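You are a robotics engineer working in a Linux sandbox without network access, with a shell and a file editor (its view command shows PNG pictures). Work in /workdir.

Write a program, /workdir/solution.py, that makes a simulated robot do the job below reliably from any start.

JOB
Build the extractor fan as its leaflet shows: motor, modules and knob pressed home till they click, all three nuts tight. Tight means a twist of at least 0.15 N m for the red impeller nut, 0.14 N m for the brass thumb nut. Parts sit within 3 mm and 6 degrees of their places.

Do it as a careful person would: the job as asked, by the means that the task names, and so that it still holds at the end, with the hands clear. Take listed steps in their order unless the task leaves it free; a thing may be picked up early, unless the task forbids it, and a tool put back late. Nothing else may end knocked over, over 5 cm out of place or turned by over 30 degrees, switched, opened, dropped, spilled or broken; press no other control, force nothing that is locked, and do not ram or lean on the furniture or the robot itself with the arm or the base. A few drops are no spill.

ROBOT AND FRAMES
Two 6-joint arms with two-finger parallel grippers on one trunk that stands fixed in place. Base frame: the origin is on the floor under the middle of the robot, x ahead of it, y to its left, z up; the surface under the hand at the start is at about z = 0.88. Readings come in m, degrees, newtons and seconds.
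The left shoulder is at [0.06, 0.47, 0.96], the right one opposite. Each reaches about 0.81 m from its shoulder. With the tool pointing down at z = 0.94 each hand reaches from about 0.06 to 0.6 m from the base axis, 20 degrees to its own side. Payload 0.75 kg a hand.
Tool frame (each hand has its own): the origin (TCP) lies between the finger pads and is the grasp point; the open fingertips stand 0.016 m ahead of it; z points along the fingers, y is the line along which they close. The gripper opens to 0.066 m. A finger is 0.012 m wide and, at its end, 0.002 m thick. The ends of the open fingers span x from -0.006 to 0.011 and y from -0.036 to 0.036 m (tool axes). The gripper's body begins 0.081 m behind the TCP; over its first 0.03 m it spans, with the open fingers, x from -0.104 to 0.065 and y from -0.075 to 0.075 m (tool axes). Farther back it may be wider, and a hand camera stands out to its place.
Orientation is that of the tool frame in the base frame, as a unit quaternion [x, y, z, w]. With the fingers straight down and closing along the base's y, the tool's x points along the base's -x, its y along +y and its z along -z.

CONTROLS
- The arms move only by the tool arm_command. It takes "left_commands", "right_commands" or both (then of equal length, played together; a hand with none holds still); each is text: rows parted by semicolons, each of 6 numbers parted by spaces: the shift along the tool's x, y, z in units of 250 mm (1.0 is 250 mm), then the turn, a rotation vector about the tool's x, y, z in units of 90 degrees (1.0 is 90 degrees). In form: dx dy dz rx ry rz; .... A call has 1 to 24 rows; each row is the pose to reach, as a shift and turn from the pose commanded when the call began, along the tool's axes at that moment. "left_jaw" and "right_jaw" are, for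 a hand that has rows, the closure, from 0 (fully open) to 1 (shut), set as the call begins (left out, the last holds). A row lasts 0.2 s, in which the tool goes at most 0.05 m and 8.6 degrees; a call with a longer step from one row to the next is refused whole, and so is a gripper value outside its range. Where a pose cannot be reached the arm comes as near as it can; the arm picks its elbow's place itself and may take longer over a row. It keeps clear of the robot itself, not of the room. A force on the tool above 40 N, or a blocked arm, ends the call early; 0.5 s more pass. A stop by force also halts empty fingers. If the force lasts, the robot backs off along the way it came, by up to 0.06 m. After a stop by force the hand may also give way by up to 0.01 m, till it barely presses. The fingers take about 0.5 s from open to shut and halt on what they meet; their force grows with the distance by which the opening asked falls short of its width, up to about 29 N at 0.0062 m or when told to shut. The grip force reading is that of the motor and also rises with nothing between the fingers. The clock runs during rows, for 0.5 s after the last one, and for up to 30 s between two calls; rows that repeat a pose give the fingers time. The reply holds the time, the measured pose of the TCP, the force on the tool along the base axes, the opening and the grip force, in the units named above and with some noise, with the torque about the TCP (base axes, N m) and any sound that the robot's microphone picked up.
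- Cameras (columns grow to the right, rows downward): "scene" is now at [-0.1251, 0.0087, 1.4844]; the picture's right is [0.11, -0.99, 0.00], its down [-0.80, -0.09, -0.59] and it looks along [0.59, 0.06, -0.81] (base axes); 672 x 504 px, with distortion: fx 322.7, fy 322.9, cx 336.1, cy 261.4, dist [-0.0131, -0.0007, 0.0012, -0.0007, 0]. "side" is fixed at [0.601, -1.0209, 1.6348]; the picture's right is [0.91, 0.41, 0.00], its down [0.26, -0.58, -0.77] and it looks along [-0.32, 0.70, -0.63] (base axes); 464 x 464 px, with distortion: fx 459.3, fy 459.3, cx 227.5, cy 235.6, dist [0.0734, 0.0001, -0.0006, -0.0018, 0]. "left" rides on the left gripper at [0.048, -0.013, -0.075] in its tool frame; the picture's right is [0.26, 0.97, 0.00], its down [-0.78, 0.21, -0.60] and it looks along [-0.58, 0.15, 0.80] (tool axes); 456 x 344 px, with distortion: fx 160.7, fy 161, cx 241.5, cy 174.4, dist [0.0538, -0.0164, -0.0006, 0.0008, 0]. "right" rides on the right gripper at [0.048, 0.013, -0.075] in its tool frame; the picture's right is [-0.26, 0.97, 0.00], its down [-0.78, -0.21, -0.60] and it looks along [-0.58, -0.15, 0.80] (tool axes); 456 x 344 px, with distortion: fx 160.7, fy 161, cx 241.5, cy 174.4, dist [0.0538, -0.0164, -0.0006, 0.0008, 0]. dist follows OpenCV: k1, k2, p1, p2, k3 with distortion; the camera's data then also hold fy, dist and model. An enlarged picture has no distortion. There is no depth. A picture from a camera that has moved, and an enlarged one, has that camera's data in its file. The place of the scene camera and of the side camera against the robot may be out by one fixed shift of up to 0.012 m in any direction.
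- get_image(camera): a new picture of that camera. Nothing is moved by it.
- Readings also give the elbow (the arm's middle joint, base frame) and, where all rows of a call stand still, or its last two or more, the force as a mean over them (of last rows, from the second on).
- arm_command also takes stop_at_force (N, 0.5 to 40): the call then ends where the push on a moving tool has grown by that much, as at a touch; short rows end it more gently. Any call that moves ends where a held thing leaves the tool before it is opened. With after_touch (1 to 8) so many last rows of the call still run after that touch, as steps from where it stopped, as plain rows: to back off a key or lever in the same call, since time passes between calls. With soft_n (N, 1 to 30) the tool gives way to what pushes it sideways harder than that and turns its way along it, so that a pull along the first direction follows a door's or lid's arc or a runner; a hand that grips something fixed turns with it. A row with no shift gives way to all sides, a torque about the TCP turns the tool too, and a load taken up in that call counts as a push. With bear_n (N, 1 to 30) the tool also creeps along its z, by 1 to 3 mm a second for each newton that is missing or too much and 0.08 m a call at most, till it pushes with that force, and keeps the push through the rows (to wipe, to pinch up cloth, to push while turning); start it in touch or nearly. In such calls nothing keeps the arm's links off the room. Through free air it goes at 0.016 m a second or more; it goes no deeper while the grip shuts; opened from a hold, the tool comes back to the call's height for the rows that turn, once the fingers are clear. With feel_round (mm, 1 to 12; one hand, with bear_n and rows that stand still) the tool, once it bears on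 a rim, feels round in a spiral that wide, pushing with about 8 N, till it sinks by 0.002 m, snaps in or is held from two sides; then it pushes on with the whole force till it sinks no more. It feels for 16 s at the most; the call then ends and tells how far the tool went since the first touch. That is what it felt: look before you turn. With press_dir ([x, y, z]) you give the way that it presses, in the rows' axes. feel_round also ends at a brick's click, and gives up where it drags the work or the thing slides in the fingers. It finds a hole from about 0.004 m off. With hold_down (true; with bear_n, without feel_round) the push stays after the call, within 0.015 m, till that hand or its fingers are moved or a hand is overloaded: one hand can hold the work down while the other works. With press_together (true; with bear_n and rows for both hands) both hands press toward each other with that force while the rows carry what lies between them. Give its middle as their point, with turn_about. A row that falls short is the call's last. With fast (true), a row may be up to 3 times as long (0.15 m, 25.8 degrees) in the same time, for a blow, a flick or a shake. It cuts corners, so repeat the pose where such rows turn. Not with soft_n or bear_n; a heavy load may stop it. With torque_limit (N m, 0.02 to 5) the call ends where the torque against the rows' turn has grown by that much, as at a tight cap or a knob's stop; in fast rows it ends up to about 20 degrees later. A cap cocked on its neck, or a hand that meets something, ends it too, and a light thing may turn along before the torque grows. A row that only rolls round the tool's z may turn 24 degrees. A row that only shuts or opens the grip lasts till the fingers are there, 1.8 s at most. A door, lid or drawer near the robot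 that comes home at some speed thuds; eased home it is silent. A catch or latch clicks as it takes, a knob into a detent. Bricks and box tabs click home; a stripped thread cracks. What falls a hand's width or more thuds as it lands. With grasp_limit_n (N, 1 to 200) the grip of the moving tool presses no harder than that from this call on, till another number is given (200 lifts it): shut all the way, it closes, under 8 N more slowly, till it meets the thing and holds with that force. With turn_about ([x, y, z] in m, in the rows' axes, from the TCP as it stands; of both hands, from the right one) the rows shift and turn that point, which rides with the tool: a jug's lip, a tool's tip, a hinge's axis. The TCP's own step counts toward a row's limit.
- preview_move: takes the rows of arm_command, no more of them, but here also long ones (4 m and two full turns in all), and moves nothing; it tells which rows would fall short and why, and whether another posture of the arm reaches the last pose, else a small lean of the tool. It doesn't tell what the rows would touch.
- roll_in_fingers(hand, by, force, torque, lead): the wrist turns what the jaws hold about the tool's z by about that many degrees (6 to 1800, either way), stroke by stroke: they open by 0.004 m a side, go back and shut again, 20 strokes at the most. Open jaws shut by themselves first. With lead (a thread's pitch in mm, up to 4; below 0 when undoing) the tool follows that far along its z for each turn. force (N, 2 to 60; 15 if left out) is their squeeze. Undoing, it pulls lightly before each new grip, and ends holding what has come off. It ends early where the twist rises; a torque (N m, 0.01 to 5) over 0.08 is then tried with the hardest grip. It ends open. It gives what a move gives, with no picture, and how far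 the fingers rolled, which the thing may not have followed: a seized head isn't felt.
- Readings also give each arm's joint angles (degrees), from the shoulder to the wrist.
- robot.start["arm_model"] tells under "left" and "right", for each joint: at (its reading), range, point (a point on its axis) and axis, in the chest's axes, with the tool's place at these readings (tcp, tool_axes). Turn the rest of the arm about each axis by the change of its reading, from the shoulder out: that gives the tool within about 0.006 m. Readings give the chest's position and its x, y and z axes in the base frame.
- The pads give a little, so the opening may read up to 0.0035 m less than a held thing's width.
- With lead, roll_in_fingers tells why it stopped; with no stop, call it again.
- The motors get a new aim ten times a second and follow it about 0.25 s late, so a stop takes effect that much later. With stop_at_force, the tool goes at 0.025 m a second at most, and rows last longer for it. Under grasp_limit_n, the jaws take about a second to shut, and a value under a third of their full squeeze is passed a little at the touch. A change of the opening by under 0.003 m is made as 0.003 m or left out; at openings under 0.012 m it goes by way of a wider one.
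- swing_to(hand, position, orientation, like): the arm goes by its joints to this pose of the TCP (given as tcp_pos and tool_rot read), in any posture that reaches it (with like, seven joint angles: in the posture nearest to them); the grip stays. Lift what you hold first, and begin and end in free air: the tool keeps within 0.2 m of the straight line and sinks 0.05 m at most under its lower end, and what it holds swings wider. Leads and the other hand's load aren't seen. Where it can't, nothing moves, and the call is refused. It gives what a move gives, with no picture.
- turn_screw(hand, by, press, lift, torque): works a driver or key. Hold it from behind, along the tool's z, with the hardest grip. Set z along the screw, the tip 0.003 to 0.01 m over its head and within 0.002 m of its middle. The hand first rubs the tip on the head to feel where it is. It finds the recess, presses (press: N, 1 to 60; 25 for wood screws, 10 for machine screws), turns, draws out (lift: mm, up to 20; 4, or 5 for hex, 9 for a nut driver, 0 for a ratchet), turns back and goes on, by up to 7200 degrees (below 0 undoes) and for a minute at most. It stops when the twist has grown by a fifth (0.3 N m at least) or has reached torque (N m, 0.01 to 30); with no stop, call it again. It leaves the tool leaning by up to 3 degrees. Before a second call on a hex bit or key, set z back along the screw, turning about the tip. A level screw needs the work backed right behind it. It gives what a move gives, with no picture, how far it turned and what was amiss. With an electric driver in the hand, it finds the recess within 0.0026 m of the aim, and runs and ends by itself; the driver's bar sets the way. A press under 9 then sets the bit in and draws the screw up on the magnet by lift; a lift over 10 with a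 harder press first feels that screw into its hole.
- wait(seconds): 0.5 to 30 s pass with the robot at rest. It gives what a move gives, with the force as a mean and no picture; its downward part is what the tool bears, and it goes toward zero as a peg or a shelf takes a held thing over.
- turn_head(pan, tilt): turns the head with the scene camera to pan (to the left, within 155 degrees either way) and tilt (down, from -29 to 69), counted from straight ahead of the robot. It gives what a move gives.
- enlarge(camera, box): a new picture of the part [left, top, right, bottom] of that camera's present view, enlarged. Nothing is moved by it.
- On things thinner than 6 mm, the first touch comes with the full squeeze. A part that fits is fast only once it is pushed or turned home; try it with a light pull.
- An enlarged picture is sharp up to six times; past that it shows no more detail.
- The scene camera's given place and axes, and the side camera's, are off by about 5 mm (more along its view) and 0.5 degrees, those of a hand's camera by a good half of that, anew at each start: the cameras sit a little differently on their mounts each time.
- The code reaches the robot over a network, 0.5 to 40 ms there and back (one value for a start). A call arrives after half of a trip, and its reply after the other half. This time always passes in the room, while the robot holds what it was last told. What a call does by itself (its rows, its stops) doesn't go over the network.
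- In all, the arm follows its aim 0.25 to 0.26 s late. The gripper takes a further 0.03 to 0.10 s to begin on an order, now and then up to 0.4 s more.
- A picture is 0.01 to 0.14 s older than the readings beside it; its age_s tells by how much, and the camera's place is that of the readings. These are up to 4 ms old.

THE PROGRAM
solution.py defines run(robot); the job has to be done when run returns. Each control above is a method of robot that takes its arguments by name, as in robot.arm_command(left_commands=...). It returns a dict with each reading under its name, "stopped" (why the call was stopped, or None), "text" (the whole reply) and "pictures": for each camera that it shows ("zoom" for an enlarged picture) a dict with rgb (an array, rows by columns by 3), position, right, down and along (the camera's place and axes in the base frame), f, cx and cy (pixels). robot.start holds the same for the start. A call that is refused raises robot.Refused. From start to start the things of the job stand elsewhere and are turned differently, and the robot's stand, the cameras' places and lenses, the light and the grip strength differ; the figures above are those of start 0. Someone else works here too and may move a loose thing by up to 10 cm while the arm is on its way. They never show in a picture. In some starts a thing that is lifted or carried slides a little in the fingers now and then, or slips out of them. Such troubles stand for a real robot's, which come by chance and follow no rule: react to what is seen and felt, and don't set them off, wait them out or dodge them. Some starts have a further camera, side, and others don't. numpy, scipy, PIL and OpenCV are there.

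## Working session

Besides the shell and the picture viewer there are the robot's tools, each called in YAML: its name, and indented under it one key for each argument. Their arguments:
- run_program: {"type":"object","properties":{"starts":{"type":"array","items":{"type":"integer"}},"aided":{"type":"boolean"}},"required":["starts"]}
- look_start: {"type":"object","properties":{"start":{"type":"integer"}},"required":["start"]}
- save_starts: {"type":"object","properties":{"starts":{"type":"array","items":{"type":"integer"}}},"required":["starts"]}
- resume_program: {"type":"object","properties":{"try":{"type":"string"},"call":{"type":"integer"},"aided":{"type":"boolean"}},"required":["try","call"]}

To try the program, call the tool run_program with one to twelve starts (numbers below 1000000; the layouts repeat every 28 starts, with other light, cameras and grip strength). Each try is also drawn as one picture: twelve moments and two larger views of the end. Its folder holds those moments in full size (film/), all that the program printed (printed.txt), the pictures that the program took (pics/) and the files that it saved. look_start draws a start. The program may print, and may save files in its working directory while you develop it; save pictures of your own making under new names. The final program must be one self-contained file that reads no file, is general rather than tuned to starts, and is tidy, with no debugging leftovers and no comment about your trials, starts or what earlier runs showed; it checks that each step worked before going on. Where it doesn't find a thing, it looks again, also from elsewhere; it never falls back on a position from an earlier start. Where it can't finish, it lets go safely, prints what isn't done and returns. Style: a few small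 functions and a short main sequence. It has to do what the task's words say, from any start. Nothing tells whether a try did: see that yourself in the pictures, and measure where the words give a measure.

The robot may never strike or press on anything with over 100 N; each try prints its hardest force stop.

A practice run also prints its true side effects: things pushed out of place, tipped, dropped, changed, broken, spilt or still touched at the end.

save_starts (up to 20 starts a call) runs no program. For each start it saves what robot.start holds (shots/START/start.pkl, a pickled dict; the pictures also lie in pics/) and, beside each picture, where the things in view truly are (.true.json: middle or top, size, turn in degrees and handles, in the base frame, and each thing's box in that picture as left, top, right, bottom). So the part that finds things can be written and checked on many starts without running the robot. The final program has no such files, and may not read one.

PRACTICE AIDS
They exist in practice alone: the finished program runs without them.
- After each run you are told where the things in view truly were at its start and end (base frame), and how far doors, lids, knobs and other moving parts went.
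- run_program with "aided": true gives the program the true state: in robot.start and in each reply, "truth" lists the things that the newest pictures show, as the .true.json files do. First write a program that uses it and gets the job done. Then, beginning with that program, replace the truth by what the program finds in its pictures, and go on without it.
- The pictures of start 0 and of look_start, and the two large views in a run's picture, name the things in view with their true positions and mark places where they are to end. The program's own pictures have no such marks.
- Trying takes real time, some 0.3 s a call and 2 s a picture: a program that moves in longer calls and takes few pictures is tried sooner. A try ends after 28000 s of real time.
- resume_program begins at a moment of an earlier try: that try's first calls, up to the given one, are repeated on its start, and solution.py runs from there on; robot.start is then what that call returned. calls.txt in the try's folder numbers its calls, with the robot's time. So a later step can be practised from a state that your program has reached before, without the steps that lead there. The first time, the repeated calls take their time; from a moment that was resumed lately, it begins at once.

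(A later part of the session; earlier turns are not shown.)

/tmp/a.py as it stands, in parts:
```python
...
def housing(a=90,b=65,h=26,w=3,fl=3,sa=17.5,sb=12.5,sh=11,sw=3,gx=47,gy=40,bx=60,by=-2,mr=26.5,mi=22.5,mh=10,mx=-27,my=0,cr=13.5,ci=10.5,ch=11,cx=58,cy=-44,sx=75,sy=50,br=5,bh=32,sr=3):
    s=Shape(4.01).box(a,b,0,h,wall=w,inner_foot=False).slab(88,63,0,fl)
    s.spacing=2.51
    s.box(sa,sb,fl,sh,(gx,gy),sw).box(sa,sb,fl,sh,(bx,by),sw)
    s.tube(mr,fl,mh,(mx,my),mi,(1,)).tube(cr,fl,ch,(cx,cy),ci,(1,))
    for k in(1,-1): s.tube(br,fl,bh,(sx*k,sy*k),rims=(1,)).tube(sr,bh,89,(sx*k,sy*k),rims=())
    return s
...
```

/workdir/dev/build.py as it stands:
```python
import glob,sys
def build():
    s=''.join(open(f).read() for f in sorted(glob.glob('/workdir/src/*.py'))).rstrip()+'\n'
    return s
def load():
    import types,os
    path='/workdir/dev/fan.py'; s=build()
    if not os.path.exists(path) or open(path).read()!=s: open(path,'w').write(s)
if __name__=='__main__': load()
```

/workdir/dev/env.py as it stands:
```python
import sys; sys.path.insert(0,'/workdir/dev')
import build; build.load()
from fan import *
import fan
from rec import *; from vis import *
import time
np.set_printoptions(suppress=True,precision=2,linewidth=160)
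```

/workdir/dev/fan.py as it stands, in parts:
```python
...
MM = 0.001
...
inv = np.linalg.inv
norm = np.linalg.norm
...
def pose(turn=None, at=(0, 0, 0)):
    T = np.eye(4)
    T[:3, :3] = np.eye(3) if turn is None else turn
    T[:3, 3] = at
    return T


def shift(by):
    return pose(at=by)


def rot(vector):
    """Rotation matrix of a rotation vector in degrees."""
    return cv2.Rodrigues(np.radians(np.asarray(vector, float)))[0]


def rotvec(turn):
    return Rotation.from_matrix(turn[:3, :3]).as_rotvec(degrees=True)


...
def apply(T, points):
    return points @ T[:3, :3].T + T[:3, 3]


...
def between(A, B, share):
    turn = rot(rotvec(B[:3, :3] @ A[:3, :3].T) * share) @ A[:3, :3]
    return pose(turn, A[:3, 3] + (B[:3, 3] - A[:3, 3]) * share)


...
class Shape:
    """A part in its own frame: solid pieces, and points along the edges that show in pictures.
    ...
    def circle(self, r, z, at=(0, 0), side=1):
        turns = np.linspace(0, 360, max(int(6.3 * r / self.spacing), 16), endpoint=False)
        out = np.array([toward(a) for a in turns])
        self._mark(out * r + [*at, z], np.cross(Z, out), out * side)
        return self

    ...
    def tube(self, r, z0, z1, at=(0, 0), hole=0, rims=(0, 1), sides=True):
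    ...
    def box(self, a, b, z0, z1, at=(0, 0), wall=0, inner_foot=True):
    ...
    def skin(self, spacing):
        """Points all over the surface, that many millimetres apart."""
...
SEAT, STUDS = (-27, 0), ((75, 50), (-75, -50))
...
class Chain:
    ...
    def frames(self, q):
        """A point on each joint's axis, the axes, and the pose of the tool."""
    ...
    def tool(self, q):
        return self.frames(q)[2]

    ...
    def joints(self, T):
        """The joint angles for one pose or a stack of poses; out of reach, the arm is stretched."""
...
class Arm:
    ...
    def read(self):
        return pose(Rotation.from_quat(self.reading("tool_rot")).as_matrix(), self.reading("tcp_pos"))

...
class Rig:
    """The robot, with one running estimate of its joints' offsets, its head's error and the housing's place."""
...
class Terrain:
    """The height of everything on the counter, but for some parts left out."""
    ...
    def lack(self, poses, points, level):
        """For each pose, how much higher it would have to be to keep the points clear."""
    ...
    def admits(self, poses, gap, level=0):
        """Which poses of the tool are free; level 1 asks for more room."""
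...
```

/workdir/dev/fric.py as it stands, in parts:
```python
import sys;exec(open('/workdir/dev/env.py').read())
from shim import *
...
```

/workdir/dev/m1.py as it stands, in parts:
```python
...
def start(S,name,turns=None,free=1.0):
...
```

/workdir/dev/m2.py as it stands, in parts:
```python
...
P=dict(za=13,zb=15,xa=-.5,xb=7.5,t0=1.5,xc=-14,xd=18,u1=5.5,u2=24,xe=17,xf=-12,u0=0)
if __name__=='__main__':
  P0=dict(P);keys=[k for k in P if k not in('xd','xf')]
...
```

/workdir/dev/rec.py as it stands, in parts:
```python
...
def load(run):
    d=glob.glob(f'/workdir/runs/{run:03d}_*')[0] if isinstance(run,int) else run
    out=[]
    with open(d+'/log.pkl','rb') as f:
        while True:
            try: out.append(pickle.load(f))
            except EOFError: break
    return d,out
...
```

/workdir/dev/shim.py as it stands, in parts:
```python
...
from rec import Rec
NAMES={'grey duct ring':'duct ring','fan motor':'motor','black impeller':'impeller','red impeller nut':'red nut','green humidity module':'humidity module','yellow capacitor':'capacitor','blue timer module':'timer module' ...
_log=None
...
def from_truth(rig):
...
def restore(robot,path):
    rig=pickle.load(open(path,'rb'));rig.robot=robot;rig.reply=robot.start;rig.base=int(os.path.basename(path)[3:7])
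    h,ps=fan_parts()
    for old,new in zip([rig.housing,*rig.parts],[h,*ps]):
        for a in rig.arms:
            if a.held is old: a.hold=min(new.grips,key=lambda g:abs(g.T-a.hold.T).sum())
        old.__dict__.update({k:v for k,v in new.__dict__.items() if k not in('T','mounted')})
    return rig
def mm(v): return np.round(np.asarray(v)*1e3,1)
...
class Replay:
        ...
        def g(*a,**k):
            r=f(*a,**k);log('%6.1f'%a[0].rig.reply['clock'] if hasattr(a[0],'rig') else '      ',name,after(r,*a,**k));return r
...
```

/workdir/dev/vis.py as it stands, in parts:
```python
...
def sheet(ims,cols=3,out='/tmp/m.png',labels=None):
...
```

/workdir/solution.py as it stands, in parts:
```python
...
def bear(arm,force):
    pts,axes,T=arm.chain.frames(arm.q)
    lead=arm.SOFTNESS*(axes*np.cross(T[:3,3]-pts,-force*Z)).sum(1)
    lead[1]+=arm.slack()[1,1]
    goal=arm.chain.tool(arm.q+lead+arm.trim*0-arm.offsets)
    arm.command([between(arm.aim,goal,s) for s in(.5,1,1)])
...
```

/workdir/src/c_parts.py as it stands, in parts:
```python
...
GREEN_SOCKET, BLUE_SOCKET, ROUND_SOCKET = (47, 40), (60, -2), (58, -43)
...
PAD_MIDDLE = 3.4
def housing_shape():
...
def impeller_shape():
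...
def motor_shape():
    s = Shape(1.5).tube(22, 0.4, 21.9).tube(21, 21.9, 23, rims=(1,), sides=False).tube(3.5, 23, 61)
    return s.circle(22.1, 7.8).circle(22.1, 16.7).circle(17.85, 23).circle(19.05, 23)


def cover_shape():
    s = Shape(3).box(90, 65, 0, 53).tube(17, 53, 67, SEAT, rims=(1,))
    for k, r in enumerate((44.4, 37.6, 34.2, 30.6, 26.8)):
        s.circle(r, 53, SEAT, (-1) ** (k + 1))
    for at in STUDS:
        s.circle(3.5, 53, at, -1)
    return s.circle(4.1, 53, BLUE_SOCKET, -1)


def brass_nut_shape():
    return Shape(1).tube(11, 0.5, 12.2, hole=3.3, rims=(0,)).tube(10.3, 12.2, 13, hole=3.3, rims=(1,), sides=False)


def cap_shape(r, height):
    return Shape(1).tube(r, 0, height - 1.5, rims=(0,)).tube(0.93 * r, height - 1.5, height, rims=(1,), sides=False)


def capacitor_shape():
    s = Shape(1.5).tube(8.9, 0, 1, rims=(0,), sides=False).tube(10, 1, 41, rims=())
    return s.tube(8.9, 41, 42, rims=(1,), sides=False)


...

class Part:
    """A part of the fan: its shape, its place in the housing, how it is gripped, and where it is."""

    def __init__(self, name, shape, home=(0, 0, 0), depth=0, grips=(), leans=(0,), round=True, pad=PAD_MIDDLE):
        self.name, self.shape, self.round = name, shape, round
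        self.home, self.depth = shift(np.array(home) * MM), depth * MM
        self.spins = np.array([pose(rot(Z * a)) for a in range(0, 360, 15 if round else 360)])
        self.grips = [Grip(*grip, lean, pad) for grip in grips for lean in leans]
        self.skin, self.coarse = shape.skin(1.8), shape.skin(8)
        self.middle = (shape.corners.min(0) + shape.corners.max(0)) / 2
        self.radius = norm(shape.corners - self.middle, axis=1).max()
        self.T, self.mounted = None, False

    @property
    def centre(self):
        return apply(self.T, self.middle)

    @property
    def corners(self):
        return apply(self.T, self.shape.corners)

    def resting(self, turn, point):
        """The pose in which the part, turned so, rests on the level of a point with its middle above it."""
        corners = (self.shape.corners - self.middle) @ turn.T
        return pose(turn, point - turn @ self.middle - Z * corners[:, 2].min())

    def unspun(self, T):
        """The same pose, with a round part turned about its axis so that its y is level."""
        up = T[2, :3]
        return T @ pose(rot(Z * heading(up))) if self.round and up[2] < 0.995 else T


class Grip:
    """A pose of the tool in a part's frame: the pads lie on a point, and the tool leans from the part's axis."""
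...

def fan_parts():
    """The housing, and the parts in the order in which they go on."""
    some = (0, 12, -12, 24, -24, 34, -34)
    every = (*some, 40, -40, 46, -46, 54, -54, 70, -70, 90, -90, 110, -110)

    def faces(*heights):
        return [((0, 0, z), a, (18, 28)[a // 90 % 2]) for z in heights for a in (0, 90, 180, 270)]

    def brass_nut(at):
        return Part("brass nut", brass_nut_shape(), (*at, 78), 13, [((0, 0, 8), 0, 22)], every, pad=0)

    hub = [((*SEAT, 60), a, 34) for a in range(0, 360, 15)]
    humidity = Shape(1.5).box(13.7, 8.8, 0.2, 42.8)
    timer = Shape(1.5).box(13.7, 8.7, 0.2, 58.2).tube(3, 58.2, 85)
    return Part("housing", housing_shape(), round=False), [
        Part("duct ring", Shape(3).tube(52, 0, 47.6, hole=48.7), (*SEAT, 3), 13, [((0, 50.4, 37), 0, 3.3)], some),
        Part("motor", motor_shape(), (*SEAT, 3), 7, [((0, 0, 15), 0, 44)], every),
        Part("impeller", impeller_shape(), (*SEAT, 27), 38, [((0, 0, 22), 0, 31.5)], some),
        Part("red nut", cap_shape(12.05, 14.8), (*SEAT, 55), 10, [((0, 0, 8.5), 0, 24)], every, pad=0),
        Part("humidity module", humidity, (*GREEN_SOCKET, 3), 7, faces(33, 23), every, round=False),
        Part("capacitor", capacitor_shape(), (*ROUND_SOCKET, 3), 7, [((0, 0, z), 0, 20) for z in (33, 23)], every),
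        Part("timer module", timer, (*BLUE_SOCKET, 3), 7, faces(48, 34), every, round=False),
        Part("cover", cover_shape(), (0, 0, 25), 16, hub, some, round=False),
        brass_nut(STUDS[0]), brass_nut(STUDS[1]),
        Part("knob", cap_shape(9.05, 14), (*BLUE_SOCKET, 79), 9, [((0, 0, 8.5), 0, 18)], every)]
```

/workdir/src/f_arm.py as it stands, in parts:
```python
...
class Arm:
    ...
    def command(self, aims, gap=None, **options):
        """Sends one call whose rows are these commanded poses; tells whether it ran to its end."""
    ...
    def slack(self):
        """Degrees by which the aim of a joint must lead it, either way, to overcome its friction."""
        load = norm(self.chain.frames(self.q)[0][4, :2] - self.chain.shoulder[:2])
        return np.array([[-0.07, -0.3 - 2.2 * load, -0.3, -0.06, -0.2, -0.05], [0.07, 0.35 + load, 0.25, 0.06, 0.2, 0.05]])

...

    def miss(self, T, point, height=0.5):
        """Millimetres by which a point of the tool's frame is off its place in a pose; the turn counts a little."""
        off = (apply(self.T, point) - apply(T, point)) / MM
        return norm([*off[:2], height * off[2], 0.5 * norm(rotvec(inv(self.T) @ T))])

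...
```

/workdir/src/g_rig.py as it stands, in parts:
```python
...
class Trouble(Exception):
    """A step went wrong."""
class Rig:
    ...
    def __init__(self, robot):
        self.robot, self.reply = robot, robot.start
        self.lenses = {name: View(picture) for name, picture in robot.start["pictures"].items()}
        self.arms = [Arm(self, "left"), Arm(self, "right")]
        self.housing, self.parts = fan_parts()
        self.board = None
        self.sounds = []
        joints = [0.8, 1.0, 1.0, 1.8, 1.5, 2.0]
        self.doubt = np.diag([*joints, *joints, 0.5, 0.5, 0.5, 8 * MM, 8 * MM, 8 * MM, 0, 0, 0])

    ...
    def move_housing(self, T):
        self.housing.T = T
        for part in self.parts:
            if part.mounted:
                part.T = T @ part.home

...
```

resume_program:
  try: "017_start0"
  call: 185
  aided: true

```text
start 0: the program ran to its end; ended at 382 s after 114 calls; force stops 0; side effects: xf spinner is still touched; picture: runs/021_start0/film.png
truly, at the start (base frame, m): fan housing middle [0.332, 0.02, 0.934], turned -90.0 degrees; grey duct ring middle [0.377, -0.155, 0.913], turned -90.0 degrees; black impeller middle [0.384, -0.284, 0.903], turned -90.0 degrees; fan cover middle [0.388, 0.356, 0.922], turned -144.0 degrees; fan motor middle [0.27, -0.125, 0.92], turned -90.0 degrees; red impeller nut middle [0.227, -0.271, 0.897], turned 6.0 degrees; blue timer module middle [0.387, 0.155, 0.931], turned -90.0 degrees; green humidity module middle [0.223, 0.236, 0.898], turned 152.0 degrees; yellow capacitor middle [0.425, 0.004, 0.899], turned 10.0 degrees; brass thumb nut middle [0.268, -0.197, 0.895], turned -107.0 degrees; brass thumb nut middle [0.224, -0.036, 0.895], turned 62.0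 degrees; blue timer knob middle [0.303, -0.245, 0.896], turned -35.0 degrees; fan parts board middle [0.332, 0.01, 0.884], turned -90.0 degrees; tooth mug middle [0.494, 0.165, 0.928], turned 0.0 degrees; toothbrush middle [0.471, -0.035, 0.888], turned -92.0 degrees; toothbrush middle [0.504, -0.025, 0.888], turned -88.0 degrees
truly, at the end (base frame, m): fan housing middle [0.338, 0.018, 0.934], turned -87.0 degrees; grey duct ring middle [0.336, 0.046, 0.917], turned 3.0 degrees; black impeller middle [0.337, 0.044, 0.931], turned 88.0 degrees; fan cover middle [0.389, 0.356, 0.922], turned -144.0 degrees; fan motor middle [0.336, 0.045, 0.924], turned -179.0 degrees; red impeller nut middle [0.336, 0.045, 0.953], turned 61.0 degrees; blue timer module middle [0.387, 0.155, 0.931], turned -90.0 degrees; green humidity module middle [0.223, 0.235, 0.898], turned 152.0 degrees; yellow capacitor middle [0.428, 0.004, 0.899], turned 10.0 degrees; brass thumb nut middle [0.268, -0.197, 0.895], turned -107.0 degrees; brass thumb nut middle [0.224, -0.036, 0.895], turned 62.0 degrees; blue timer knob middle [0.303, -0.245, 0.896], turned -35.0 degrees; fan parts board middle [0.332, 0.01, 0.884], turned -90.0 degrees; toothbrush middle [0.471, -0.035, 0.888], turned -92.0 degrees; toothbrush middle [0.504, -0.025, 0.888], turned -88.0 degrees; tooth mug middle [0.494, 0.165, 0.928], turned 0.0 degrees
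```

```bash
cd /workdir; cat runs/021_start0/log.txt | cut -c1-260
```

```text
down [0.6 0.1 7.6] tilt 4.2 q6 2 gap 23.5 Fz 7 Mz 0.00 red n[334  45 961] y120 t0 motor[334  45 924] y-134 t0 housi[334  19 934] y-90 t0 
start [-3.3  3.2  7. ] tilt 4.2 q6 121 gap 23.6 Fz 3 Mz 0.05 red n[334  45 960] y1 t0 motor[334  45 924] y-134 t0 housi[334  18 934] y-90 t0 
   housing left 0.63 n=384 [-0.4  1.5  0.3] mm [-0.  -0.   0.4] deg
grip h=7.1 sc 0.65 [-0.2  2.7  9.9] tilt 0.1 q6 -150 gap 23.3 Fz 3 Mz 0.08 red n[334  45 960] y1 t0 motor[334  45 924] y-134 t0 housi[334  18 934] y-90 t0 
load [0.  2.8 9.8] tilt 0.1 q6 -150 gap 23.3 Fz 8 Mz -0.01 red n[334  45 960] y1 t0 motor[334  45 924] y-134 t0 housi[334  18 934] y-90 t0 
roll [0.3 2.9 8.6] tilt 0.1 q6 149 gap 23.3 Fz 8 Mz 0.04 red n[335  45 959] y62 t0 motor[334  45 924] y-134 t0 housi[334  18 934] y-90 t0 
   housing left 0.62 n=373 [0.1 0.3 0.4] mm [-0. -0. -0.] deg
grip h=5.9 sc 0.63 [0.1 3.4 8. ] tilt 0.2 q6 -150 gap 23.1 Fz 2 Mz 0.03 red n[335  45 959] y62 t0 motor[334  45 924] y-134 t0 housi[334  18 934] y-90 t0 
bear roll [-0.1  3.2  6.3] tilt 0.2 q6 149 gap 23.1 Fz 17 Mz 0.04 red n[335  45 958] y122 t0 motor[335  45 924] y-134 t0 housi[334  18 934] y-91 t0 
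   housing left 0.61 n=364 [0.  0.2 0.5] mm [-0.   0.  -0.2] deg
grip h=4.6 sc 0.62 [0.8 2.6 8.6] tilt 0.4 q6 -149 gap 23.3 Fz 5 Mz 0.05 red n[335  45 958] y122 t0 motor[335  45 924] y-134 t0 housi[335  18 934] y-91 t0 
load [1.3 2.6 8.4] tilt 0.5 q6 -149 gap 23.3 Fz 16 Mz 0.03 red n[335  45 958] y122 t0 motor[335  45 924] y-134 t0 housi[335  18 934] y-91 t0 
roll [1.5 2.7 7.1] tilt 0.5 q6 150 gap 23.3 Fz 10 Mz 0.04 red n[335  45 957] y-177 t0 motor[335  45 924] y-134 t0 housi[335  18 934] y-91 t0 
   housing left 0.62 n=388 [0.2 0.7 0.3] mm [-0.  -0.  -0.3] deg
grip h=4.0 sc 0.62 [1.1 3.7 6.8] tilt 0.1 q6 -149 gap 23.3 Fz 0 Mz 0.00 red n[335  45 957] y-177 t0 motor[335  45 924] y-134 t0 housi[335  18 934] y-91 t0 
bear roll [0.7 3.5 5.4] tilt 0.2 q6 150 gap 23.3 Fz 0 Mz 0.06 red n[335  45 956] y-116 t0 motor[335  45 924] y-134 t0 housi[335  18 934] y-91 t0 
   housing left 0.62 n=379 [-0.2 -0.2  0.2] mm [-0.  -0.  -0.1] deg
grip h=2.9 sc 0.63 [1.1 3.4 6.7] tilt 0.4 q6 -150 gap 23.3 Fz 0 Mz -0.01 red n[336  45 956] y-117 t0 motor[336  45 924] y-134 t0 housi[335  18 934] y-91 t0 
load [1.2 3.4 6.6] tilt 0.3 q6 -150 gap 23.3 Fz 12 Mz -0.01 red n[336  45 956] y-117 t0 motor[336  45 924] y-134 t0 housi[335  18 934] y-91 t0 
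roll [1.  2.9 5.3] tilt 0.6 q6 149 gap 23.3 Fz 5 Mz 0.05 red n[336  45 955] y-56 t0 motor[336  45 924] y-134 t0 housi[335  18 934] y-91 t0 
   housing left 0.63 n=375 [0.  0.2 0.2] mm [-0.  -0.  -0.2] deg
grip h=1.8 sc 0.64 [1.1 5.4 3.6] tilt 0.3 q6 -150 gap 23.1 Fz -1 Mz 0.05 red n[336  47 955] y-56 t0 motor[336  47 924] y-134 t0 housi[335  20 935] y-91 t0 
bear roll [1.1 4.4 2. ] tilt 1.4 q6 150 gap 23.1 Fz 4 Mz 0.05 red n[337  46 954] y4 t0 motor[337  46 924] y-136 t0 housi[335  19 934] y-93 t0 
   housing left 0.63 n=393 [-0.9 -0.   0.2] mm [-0.  -0.  -1.6] deg
grip h=0.8 sc 0.61 [2.7 4.1 4.1] tilt 0.4 q6 -150 gap 23.3 Fz 4 Mz 0.04 red n[337  46 954] y4 t0 motor[337  46 924] y-136 t0 housi[336  19 934] y-93 t0 
load [2.9 4.3 4.1] tilt 0.5 q6 -150 gap 23.3 Fz 4 Mz -0.01 red n[337  46 954] y4 t0 motor[337  46 924] y-136 t0 housi[336  19 934] y-93 t0 
roll [4.8 5.  1.9] tilt 0.5 q6 111 gap 22.3 Fz -0 Mz -0.06 red n[335  46 953] y126 t0 motor[335  46 924] y-131 t0 housi[336  19 935] y-87 t0 ['stopped in row 14 (left hand): the torque grew by the amount asked; the commanded pose is now the measured one']
   housing left 0.63 n=375 [0.5 1.5 0.4] mm [ 0.  -0.   6.4] deg
grip h=-0.1 [0.1 3.7 2.8] tilt 0.1 q6 -150 gap 23.0 Fz 1 Mz -0.06 red n[335  46 953] y126 t0 motor[335  46 924] y-130 t0 housi[336  19 935] y-86 t0 
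tight [0.5 3.5 2. ] tilt 0.2 q6 -143 gap 22.8 Fz 15 Mz 0.15 red n[335  46 953] y123 t0 motor[335  46 924] y-132 t0 housi[336  19 934] y-86 t0 
tight [0.4 3.2 1.3] tilt 0.2 q6 -134 gap 22.3 Fz 16 Mz 0.21 red n[335  46 953] y121 t0 motor[335  46 924] y-133 t0 housi[336  19 934] y-86 t0 
tight [0.4 3.1 0.9] tilt 0.1 q6 -127 gap 22.3 Fz 8 Mz 0.22 red n[335  46 953] y115 t0 motor[335  46 924] y-136 t0 housi[336  19 934] y-86 t0 
tight [0.6 3.3 0.7] tilt 0.1 q6 -119 gap 22.3 Fz 20 Mz 0.29 red n[335  46 953] y110 t0 motor[335  46 924] y-139 t0 housi[336  19 934] y-87 t0 
tight [0.5 3.2 0.6] tilt 0.1 q6 -111 gap 22.4 Fz 19 Mz 0.34 red n[335  46 953] y103 t0 motor[335  46 924] y-144 t0 housi[336  19 934] y-87 t0 
tight [0.3 3.1 0.4] tilt 0.1 q6 -103 gap 22.3 Fz 9 Mz 0.34 red n[335  46 953] y96 t0 motor[335  46 924] y-148 t0 housi[336  19 934] y-87 t0 
tight [-0.2  2.7  0.2] tilt 0.2 q6 -95 gap 22.6 Fz 16 Mz 0.33 red n[335  46 953] y92 t0 motor[335  46 924] y-153 t0 housi[336  19 934] y-87 t0 
tight [-0.4  2.6  0. ] tilt 0.2 q6 -87 gap 22.7 Fz 20 Mz 0.31 red n[335  46 953] y87 t0 motor[335  46 924] y-157 t0 housi[336  19 934] y-87 t0 
tight [-1.5  2.4 -0.1] tilt 0.4 q6 -79 gap 22.4 Fz 20 Mz 0.26 red n[335  46 953] y84 t0 motor[335  46 924] y-160 t0 housi[337  19 934] y-87 t0 
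tight [-2.4  2.3  0.1] tilt 0.5 q6 -71 gap 22.1 Fz 22 Mz 0.25 red n[335  46 953] y81 t0 motor[335  46 924] y-163 t0 housi[337  19 934] y-87 t0 
tight [-3.2  2.7 -0.3] tilt 0.7 q6 -63 gap 22.0 Fz 22 Mz 0.36 red n[336  46 953] y78 t0 motor[335  46 924] y-166 t0 housi[337  19 934] y-87 t0 
tight [-3.9  3.2 -0.2] tilt 0.7 q6 -55 gap 21.7 Fz 17 Mz 0.33 red n[336  45 953] y75 t0 motor[336  45 924] y-169 t0 housi[337  19 934] y-87 t0 
tight [-3.7  3.7 -0.2] tilt 0.9 q6 -47 gap 21.7 Fz 23 Mz 0.40 red n[336  45 953] y68 t0 motor[336  45 924] y-174 t0 housi[337  18 934] y-87 t0 
tight [-3.1  4.  -0.5] tilt 0.9 q6 -39 gap 21.7 Fz 18 Mz 0.45 red n[336  45 953] y61 t0 motor[336  45 924] y-179 t0 housi[338  18 934] y-87 t0 
```

```bash
cd /workdir
cat > dev/top.py <<'EOF'
import sys;exec(open('/workdir/dev/env.py').read())
from shim import *
import json
def truth(s):
    out=[]
    for f in sorted(glob.glob(f'/workdir/shots/{s}/pics/*.true.json')):
        j=json.load(open(f));j=j['things'] if isinstance(j,dict) else j
        for t in j:
            if not any(t['name']==u['name'] and norm(np.subtract(t['centre'],u['centre']))<.002 for u in out): out.append(t)
    return out
def fake(s):
    class R: pass
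    r=R();r.start=pickle.load(open(f'/workdir/shots/{s}/start.pkl','rb'));r.start['truth']=truth(s);r.n=0
    rig=Rig(r);from_truth(rig);return rig
COL={'duct ring':(150,150,150),'motor':(200,200,255),'impeller':(70,70,70),'red nut':(255,0,0),'humidity module':(0,200,0),'capacitor':(255,255,0),'timer module':(0,80,255),'cover':(230,230,200),'brass nut':(200,150,0),'knob':(0,200,255),'housing':(255,255,255)}
def top(rig,k=620):
    im=np.zeros((int(.36*k),int(.84*k),3),np.uint8);b=rig.board[:3,3]
    px=lambda p:np.column_stack([(b[1]+.42-p[...,1])*k,(b[0]+.2-p[...,0])*k]).astype(np.int32)
    cv2.fillConvexPoly(im,px(apply(rig.board,np.array([[.11,.38,0],[-.11,.38,0],[-.11,-.38,0],[.11,-.38,0]]))),(70,45,25))
    for p in (rig.housing,*rig.parts):
        if p.T is None: continue
        h=cv2.convexHull(px(p.corners))
        cv2.polylines(im,[h],True,COL[p.name]) if p is rig.housing else cv2.fillConvexPoly(im,h,COL[p.name])
    for at,r in ((SEAT,.024),(STUDS[0],.005),(STUDS[1],.005)): cv2.circle(im,tuple(px(apply(rig.housing.T,np.array([[*at,0]])*MM))[0]),int(r*k),(255,255,255))
    for a in rig.arms:
        for r,c in((.535,(0,255,0)),(.64,(255,0,255))): cv2.circle(im,tuple(px(a.chain.shoulder[None])[0]),int(r*k),c)
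    return im
if __name__=='__main__':
    S=[int(a) for a in sys.argv[1:]];sheet([top(fake(s)) for s in S],2,labels=S)
EOF
python dev/top.py 0 1 2 3 4 6 7 8 9 11
```

```text
(no output)
```

View /tmp/m.png

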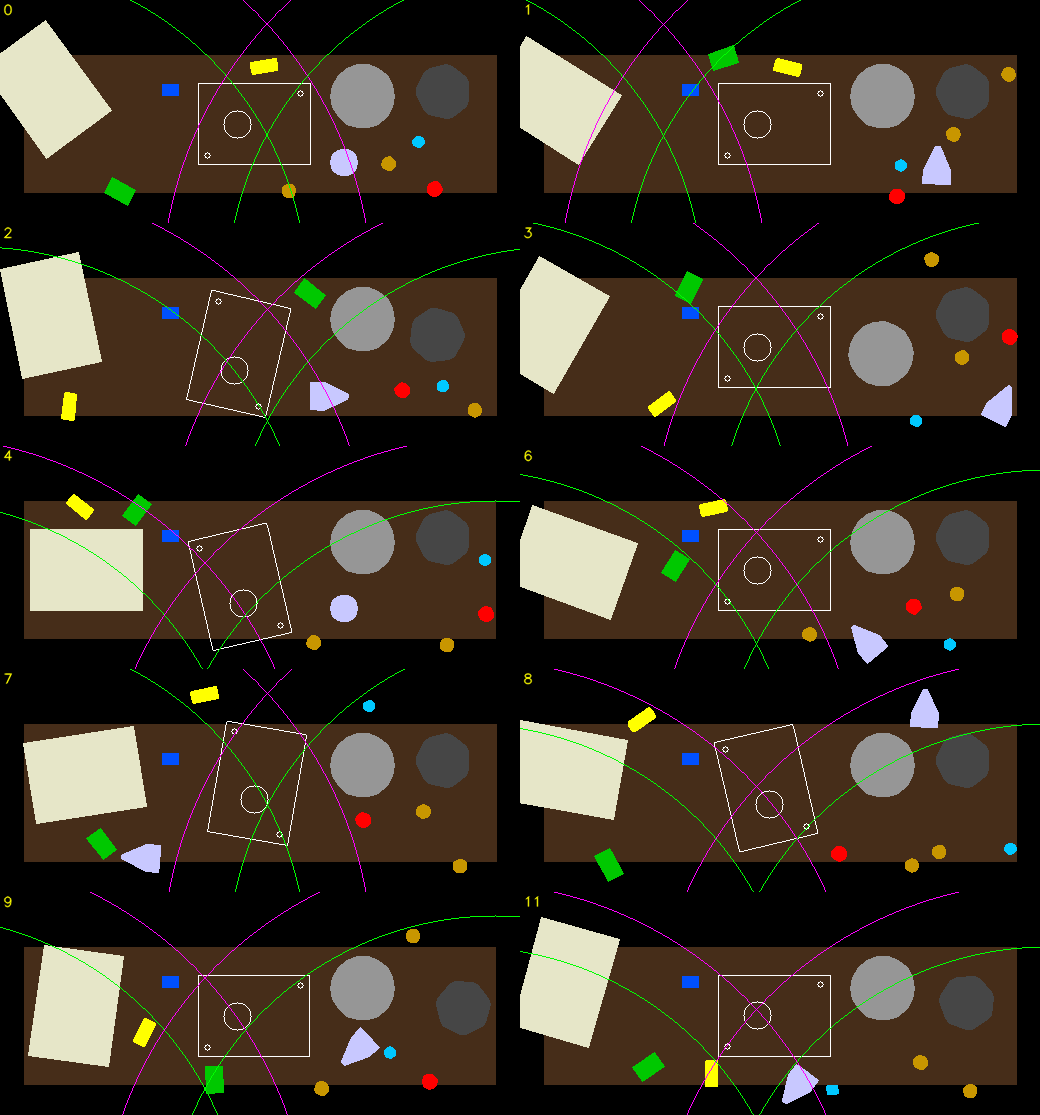

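```bash
cd /workdir; python - <<'EOF'
import re
def sub(path,a,b):
    s=open(path).read();assert a in s,(path,a);open(path,'w').write(s.replace(a,b,1))
p='src/c_parts.py'
sub(p,'''def cover_shape():
    s = Shape(3).box(90, 65, 0, 53).tube(17, 53, 67, SEAT, rims=(1,))
    for k, r in enumerate((44.4, 37.6, 34.2, 30.6, 26.8)):
        s.circle(r, 53, SEAT, (-1) ** (k + 1))
    for at in STUDS:
        s.circle(3.5, 53, at, -1)
    return s.circle(4.1, 53, BLUE_SOCKET, -1)
''','''def cover_shape(s, z):
    """Adds the cover to a shape, with its rim at that height."""
    s.box(90, 65, z, z + 53).tube(17, z + 53, z + 67, SEAT, rims=(1,))
    for k, r in enumerate((44.4, 37.6, 34.2, 30.6, 26.8)):
        s.circle(r, z + 53, SEAT, (-1) ** (k + 1))
    for at in STUDS:
        s.circle(3.5, z + 53, at, -1)
    return s.circle(4.1, z + 53, BLUE_SOCKET, -1)
''')
s=open(p).read()
s=s[:s.index('class Part:')]+'''class Part:
    """A part of the fan: its shape, its place in the housing, how it is gripped, and where it is."""

    def __init__(self, name, shape, home=(0, 0, 0), depth=0, grips=(), leans=(0,), round=True, fixing=None, straddle=0):
        self.name, self.shape, self.round = name, shape, round
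        self.home, self.depth = shift(np.array(home) * MM), depth * MM
        self.fixing, self.straddle = fixing, straddle * MM
        self.spins = np.array([pose(rot(Z * a)) for a in range(0, 360, 15 if round else 360)])
        self.grips = [Grip(*grip, lean, 0 if fixing == "thread" and not lean else PAD_MIDDLE)
                      for grip in grips for lean in leans]
        self.skin, self.coarse = shape.skin(1.8), shape.skin(8)
        self.middle = (shape.corners.min(0) + shape.corners.max(0)) / 2
        self.radius = norm(shape.corners - self.middle, axis=1).max()
        self.T, self.mounted = None, False

'''+s[s.index('    @property\n    def centre'):s.index('def fan_parts():')]+'''SLIGHT_LEANS = (0, 12, -12, 24, -24, 34, -34)
ALL_LEANS = (*SLIGHT_LEANS, 40, -40, 46, -46, 54, -54, 70, -70, 90, -90, 110, -110)


def hub_grips(z):
    return [((*SEAT, z + 60), a, 34) for a in range(0, 360, 20)]


def open_housing():
    walls = [((x, y, 19), 0) for x in (-45, 0, 45) for y in (-63.5, 63.5)]
    walls += [((x, y, 19), 90) for x in (-88.5, 88.5) for y in (-25, 0, 25)]
    grips = [(point, a + flip, 3) for point, a in walls for flip in (0, 180)]
    return Part("housing", housing_shape(), grips=grips, leans=SLIGHT_LEANS, round=False)


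def closed_housing():
    return Part("housing", cover_shape(housing_shape(), 25), grips=hub_grips(25), leans=SLIGHT_LEANS, round=False)


def fan_parts():
    """The parts, in the order in which they go on."""
    def faces(*heights):
        return [((0, 0, z), a, (18, 28)[a // 90 % 2]) for z in heights for a in (0, 90, 180, 270)]

    def across(width, *heights):
        return [((0, 0, z), 0, width) for z in heights]

    ring = Shape(3).tube(52, 0, 47.6, hole=48.7)
    humidity = Shape(1.5).box(13.7, 8.8, 0.2, 42.8)
    timer = Shape(1.5).box(13.7, 8.7, 0.2, 58.2).tube(3, 58.2, 85)
    return [
        Part("duct ring", ring, (*SEAT, 3), 13, [((0, 50.4, 37), 0, 3.3)], SLIGHT_LEANS),
        Part("motor", motor_shape(), (*SEAT, 3), 7, across(44, 15), ALL_LEANS, fixing="click", straddle=22),
        Part("impeller", impeller_shape(), (*SEAT, 27), 38, across(31.5, 22), SLIGHT_LEANS),
        Part("red nut", cap_shape(12.05, 14.8), (*SEAT, 55), 8, across(24, 9), ALL_LEANS, fixing="thread"),
        Part("humidity module", humidity, (*GREEN_SOCKET, 3), 7, faces(33, 23), ALL_LEANS, False, "click"),
        Part("capacitor", capacitor_shape(), (*ROUND_SOCKET, 3), 7, across(20, 33, 23), ALL_LEANS, fixing="click"),
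        Part("timer module", timer, (*BLUE_SOCKET, 3), 7, faces(48, 34), ALL_LEANS, False, "click", 10),
        Part("cover", cover_shape(Shape(3), 0), (0, 0, 25), 16, hub_grips(0), SLIGHT_LEANS, False),
        *(Part("brass nut", brass_nut_shape(), (*at, 78), 13, across(22, 8.5), ALL_LEANS, fixing="thread") for at in STUDS),
        Part("knob", cap_shape(9.05, 14), (*BLUE_SOCKET, 79), 9, across(18, 8.5), ALL_LEANS, fixing="click")]


'''
open(p,'w').write(s)
sub('src/g_rig.py','self.housing, self.parts = fan_parts()','self.housing, self.parts = open_housing(), fan_parts()')
sub('src/f_arm.py','''    def miss(self''','''    def bear(self, force):
        """Leans straight down with about that force; the shoulder is left ready to follow what gives way."""
        points, axes, T = self.chain.frames(self.q)
        lead = self.SOFTNESS * (axes * np.cross(T[:3, 3] - points, -force * Z)).sum(1)
        lead[1] += self.slack()[1, 1]
        goal = self.chain.tool(self.q + lead - self.offsets)
        self.command([between(self.aim, goal, share) for share in (0.5, 1, 1)])

    def miss(self''')
sub('dev/shim.py','h,ps=fan_parts()','h,ps=(closed_housing if rig.parts[7].mounted else open_housing)(),fan_parts()')
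EOF
cat > src/i_plan.py <<'EOF'
# ---------------------------------------------------------------- choosing grips, stopovers and the housing's place

STANDOFF = 0.035
BACK = shift(-STANDOFF * Z)


def posture_costs(arm, tools, rise=0.015):
    """What speaks against these poses of the tool, as far as the arm goes."""
    cost = np.full(tools.shape[:-2], np.inf)
    level = (tools[..., 2, 2] < -0.5) & (abs(tools[..., 2, 1]) < 0.45)
    level &= norm(tools[..., :3, 3] - arm.chain.shoulder, axis=-1) < 0.76
    tools = tools[level]
    margin = np.min([arm.chain.margin(T) for T in (tools, shift(rise * Z) @ tools, tools @ BACK)], axis=0)
    cost[level] = (np.where(margin > 0, 1 + 3 * np.exp(-abs(margin) / 8), np.inf) + 3 * (1 + tools[:, 2, 2])
                   + 8 * tools[:, 2, 1] ** 2 + 0.2 * (arm.chain.joints(tools)[:, 5] / 180) ** 2)
    return cost


def room_costs(terrain, tools, gap):
    """What speaks against these poses of the tool, as far as the things round it go."""
    cost = np.zeros(len(tools))
    for T, level, penalty in ((tools, 0, np.inf), (tools @ BACK, 0, np.inf), (tools, 1, 1.5)):
        k = np.flatnonzero(np.isfinite(cost))
        cost[k[~terrain.admits(T[k], gap, level)]] += penalty
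    return cost


def grip_costs(arm, part, grip, placements, terrain, rise=0.015, gap=None):
    """For each placement of the part, what speaks against the best pose of the tool with this grip, and that pose."""
    tools = placements[:, None] @ part.spins @ grip.T
    cost = posture_costs(arm, tools, rise) + (grip.lean / 90) ** 2
    reached = np.isfinite(cost)
    if reached.any():
        cost[reached] += room_costs(terrain, tools[reached], gap or grip.opening)
    best = cost.argmin(1)
    return cost[range(len(best)), best], tools[range(len(best)), best]


def home_costs(rig, part, holds, housings):
    """For each hold and each pose of the housing, what speaks against putting the part home."""
    terrain = Terrain(rig, part)
    costs = np.full((len(holds), len(housings)), np.inf)
    for k, (arm, grip) in enumerate(holds):
        if abs(grip.lean) <= (0 if part.fixing == "thread" else 34):
            tools = part.home @ part.spins @ grip.T
            room = room_costs(terrain, rig.housing.T @ tools, grip.ajar) + (grip.lean / 20) ** 2
            tools, room = tools[np.isfinite(room)], room[np.isfinite(room)]
            posture = posture_costs(arm, housings[:, None] @ tools, part.depth + 8 * MM)
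            costs[k] = (2 * posture - 1 + room).min(1, initial=np.inf)
    return costs


def stopovers(rig, part, terrain):
    """Free places on the board, with the part upright or on its side."""
    headings = range(0, 360, 30)
    turns = [rot(Z * a) for a in headings[:1 if part.round else None]]
    if part.grips[-1].lean < -90 and part.T[2, 2] < 0.5:
        turns = turns * (12 // len(turns)) + [rot(Z * a) @ rot((Y if part.round else X) * -90) for a in headings]
    spots = apply(rig.board, np.array([[x, y, 0] for x in np.arange(-4, 5) * 0.021 for y in np.arange(-17, 18) * 0.021]))
    places = np.unique([shift(spot) @ T for T in (part.resting(turn, 0 * Z) for turn in turns) for spot in spots], axis=0)
    places = places[terrain.lack(places, part.coarse, 2) < (Terrain.MARGINS[2][1] + 1) * MM]
    upright = places[:, 2, 2] > 0.5
    random = np.random.default_rng(0)
    return np.vstack([random.permutation(places[upright])[:300], random.permutation(places[~upright])[:60]])


def holds_now(rig, part, terrain):
    """Each arm with each grip, what speaks against taking the part so, and the pose of the tool."""
    holds = [(arm, grip) for arm in rig.arms for grip in part.grips]
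    here = [grip_costs(arm, part, grip, part.unspun(part.T)[None], terrain) for arm, grip in holds]
    return holds, np.array([cost[0] for cost, _ in here]), [tools[0] for _, tools in here]


def plan(rig, part):
    """The first move of the cheapest way to bring a part home: arm, grip, the tool's pose, and a stopover or None."""
    terrain = Terrain(rig, part)
    holds, first, tools = holds_now(rig, part, terrain)
    last = home_costs(rig, part, holds, rig.housing.T[None])[:, 0]
    if not np.isfinite(first.min() + last.min()):
        raise Trouble(f"the {part.name} or its place is out of reach")
    onward = last
    if (first + last).min() > first.min() + last.min() + 4:
        places = stopovers(rig, part, terrain)
        table = np.full((len(holds), len(places)), np.inf)
        for k, (arm, grip) in enumerate(holds):
            if first[k] < first.min() + 4 or last[k] < last.min() + 3 or part.T[2, 2] < 0.5:
                table[k] = grip_costs(arm, part, grip, places, terrain)[0]
        for _ in range(3):
            via = table + (table + onward[:, None]).min(0) + 2 * norm(places[:, :2, 3] - part.T[:2, 3], axis=1) + 2
            onward = np.minimum(last, via.min(1, initial=np.inf))
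    k = (first + onward).argmin()
    if not np.isfinite(first[k] + onward[k]):
        raise Trouble(f"there is no way to bring the {part.name} home")
    return *holds[k], tools[k], places[via[k].argmin()] if onward[k] < last[k] else None


def slide_goals(rig):
    """Poses on the board to which the housing could slide, and what speaks against each."""
    steps = np.array([(x * 0.015, y * 0.02, a) for x in range(-5, 4) for y in range(-9, 10) for a in range(-45, 46, 15)])

    def after(steps):
        turns = Rotation.from_rotvec(np.outer(steps[:, 2], Z), degrees=True).as_matrix()
        poses = np.tile(rig.housing.T, (len(steps), 1, 1))
        poses[:, :3, :3] = turns @ poses[:, :3, :3]
        poses[:, :2, 3] += steps[:, :2]
        return poses

    corners = np.array([[x, y, 0, 1] for x in (-0.08, 0.08) for y in (-0.055, 0.055)])
    steps = steps[(abs(corners @ (inv(rig.board) @ after(steps)).transpose(0, 2, 1))[..., :2] < [0.11, 0.38]).all((1, 2))]
    cost = 2.5 + 10 * norm(steps[:, :2], axis=1) + abs(steps[:, 2]) / 40
    ways = [inv(after(steps * share)).astype(np.float32) for share in np.linspace(0, 1, 7)]
    for part in rig.parts:
        if part.T is not None and not part.mounted:
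            points = np.unique(np.round(apply(part.T, part.coarse)[:, :2] / 0.006), axis=0).astype(np.float32) * 0.006
            room = np.array([(abs(points @ B[:, :2, :2].transpose(0, 2, 1) + B[:, None, :2, 3]) - [0.09, 0.065]).max(2).min(1)
                             for B in ways])
            cost += 12 * (room.min(0) < np.minimum(room[0] - MM, 0.005)) / (0.1 if part.radius > 0.035 else 1)
            cost += 1.5 * (room[-1] < np.minimum(room[0] - MM, 0.02))
    return after(steps), cost


def plan_slide(rig, part):
    """Arm, grip and goal for sliding the housing, if that brings the part's place into easier reach."""
    holds, first, _ = holds_now(rig, part, Terrain(rig, part))
    for arm in rig.arms:
        own = np.array([hold[0] is arm for hold in holds])
        first[own] = np.minimum(first[own], first[own].min() + 4)
    first = np.minimum(first, first.min() + 7)
    staying = (first + home_costs(rig, part, holds, rig.housing.T[None])[:, 0]).min()
    if staying < first.min() + 6 or not np.isfinite(first.min()):
        return None
    goals, cost = slide_goals(rig)
    cost += (first[:, None] + home_costs(rig, part, holds, goals)).min(0)
    goals, cost = goals[cost < staying - 1], cost[cost < staying - 1]
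    grips = np.array([grip.T for grip in rig.housing.grips])
    room = room_costs(Terrain(rig), rig.housing.T @ grips, rig.housing.grips[0].opening)
    total = np.array([cost[:, None] + room + (posture_costs(arm, rig.housing.T @ grips)
                                              + posture_costs(arm, goals[:, None] @ grips)) / 2 for arm in rig.arms])
    if not total.min(initial=np.inf) < staying:
        return None
    side, goal, grip = np.unravel_index(total.argmin(), total.shape)
    return rig.arms[side], rig.housing.grips[grip], goals[goal]


EOF
cat > dev/simplan.py <<'EOF'
import sys;exec(open('/workdir/dev/top.py').read().split("if __name__")[0])
for s in map(int,sys.argv[1:]):
    rig=fake(s);out=[];t0=time.time();tm=0
    for p in rig.parts:
        if p.T is None: out.append(p.name[:4]+'?');continue
        txt=p.name[:4]+('_' if p.T[2,2]<.5 else '')+':'
        try:
            for k in range(3):
                t=time.time();r=plan_slide(rig,p);tm=max(tm,time.time()-t)
                if not r: break
                D=r[2]@inv(rig.housing.T);txt+='[%s%d %s %d]'%(r[0].side[0],r[1].lean,mm((r[2]-rig.housing.T)[:2,3]).astype(int),rotvec(D)[2].round());rig.move_housing(r[2])
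            for k in range(5):
                t=time.time();arm,g,tool,stop=plan(rig,p);tm=max(tm,time.time()-t)
                txt+='%s%d '%(arm.side[0],g.lean)
                if stop is None: break
                p.T=stop
            T=rig.housing.T@p.home;txt+='%.2f'%norm((T[:3,3]-arm.chain.shoulder)[:2])
        except Trouble as e: txt+='FAIL '+str(e)[-14:]
        p.mounted=True;p.T=rig.housing.T@p.home;out.append(txt)
        if p.name=='cover': T=rig.housing.T;rig.housing=closed_housing();rig.housing.T=T
    print(s,'%.0fs max %.0f'%(time.time()-t0,tm),' | '.join(out),flush=True)
EOF
python -c "exec(open('/workdir/dev/env.py').read())"; (OMP_NUM_THREADS=1 python dev/simplan.py 0 1 2 3 4 > /tmp/a.txt 2>&1 &  OMP_NUM_THREADS=1 python dev/simplan.py 6 7 8 9 11 > /tmp/b.txt 2>&1; wait); cat /tmp/a.txt /tmp/b.txt
```

```text
0 21s max 10 duct:r-12 0.58 | moto:l-24 l0 0.50 | impe:r-24 0.58 | red :[r0 [  0 -80] 0]r0 0.51 | humi_:FAIL ty module home | capa_:r54 r0 0.42 | time:l-34 0.65 | cove:l-24 0.60 | bras:r0 0.46 | bras:l0 0.51 | knob:r0 0.44
1 14s max 6 duct:r0 0.42 | moto_:r40 r0 0.42 | impe:r0 0.42 | red :r0 0.42 | humi_:FAIL s out of reach | capa_:FAIL s out of reach | time:r0 0.35 | cove:l0 r0 0.40 | bras:r0 0.39 | bras:r24 r0 0.43 | knob:r0 0.35
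2 32s max 11 duct:r12 0.62 | moto_:r-54 l0 0.54 | impe:r-24 0.62 | red :r-40 l0 0.54 | humi_:r-54 l12 0.57 | capa_:l-90 r34 0.61 | time:l-24 0.61 | cove:l-12 0.56 | bras:[l-12 [-15 100] 15]r-12 l0 0.50 | bras? | knob:r0 l-12 0.52
3 36s max 12 duct:r0 0.57 | moto_:[r0 [-30 -40] 0]r110 r40 r0 0.52 | impe:r0 0.52 | red :r24 r0 0.52 | humi_:FAIL s out of reach | capa_:l-70 l34 0.65 | time:l-12 r-12 0.45 | cove:l24 0.61 | bras:r0 0.47 | bras:FAIL s out of reach | knob:FAIL s out of reach
4 9s max 4 duct:r0 0.55 | moto:r0 0.55 | impe:r-12 0.55 | red :[r-12 [ 30 -80] 0]r24 r0 0.52 | humi_:FAIL s out of reach | capa_:FAIL s out of reach | time:l-34 r-24 0.59 | cove:l-12 r-12 0.54 | bras:[r-12 [ -15 -180] -45]FAIL s out of reach | bras:r0 0.35 | knob:FAIL s out of reach
6 17s max 5 duct:r-12 0.60 | moto_:[r0 [   0 -100] 0]r-70 r-54 r0 0.52 | impe:r-12 0.52 | red :r0 0.52 | humi_:FAIL ty module home | capa_:FAIL s out of reach | time:l-12 r-12 0.46 | cove:l0 r-12 0.50 | bras:r0 0.50 | bras:r0 0.53 | knob:FAIL s out of reach
7 10s max 2 duct:r0 0.56 | moto_:l-54 l0 0.52 | impe:r-12 0.56 | red :[r0 [-15 -60] 0]r0 0.50 | humi_:FAIL ty module home | capa_:FAIL s out of reach | time:[r-24 [-15  80] 0]l-12 0.55 | cove:l0 0.51 | bras:[r-12 [   0 -180] 0]r0 0.50 | bras:r0 0.34 | knob:FAIL s out of reach
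8 9s max 5 duct:r-12 0.60 | moto_:FAIL s out of reach | impe:r-24 0.60 | red :FAIL s out of reach | humi_:FAIL s out of reach | capa_:FAIL s out of reach | time:l24 r34 0.67 | cove:l0 l-34 0.65 | bras:FAIL s out of reach | bras:r0 0.53 | knob:r34 0.67
9 31s max 8 duct:r0 0.56 | moto_:r40 r0 0.56 | impe:r12 0.56 | red :[r0 [-15 -60] 0]r0 0.50 | humi_:FAIL ty module home | capa_:l-90 r34 0.42 | time:l-24 r-12 0.45 | cove:l-12 r12 0.49 | bras:r0 0.48 | bras:FAIL s out of reach | knob:r0 0.45
11 28s max 8 duct:r-24 0.63 | moto_:[r-12 [ -15 -120] -15]r40 r0 0.54 | impe:r-12 0.54 | red ? | humi_:l40 r0 0.51 | capa_:l-90 r34 0.45 | time:l-24 r-12 0.47 | cove:l-12 r-24 0.52 | bras:r0 0.50 | bras:[r-12 [-15 -80] 0]r24 r0 0.49 | knob_:FAIL s out of reach
```

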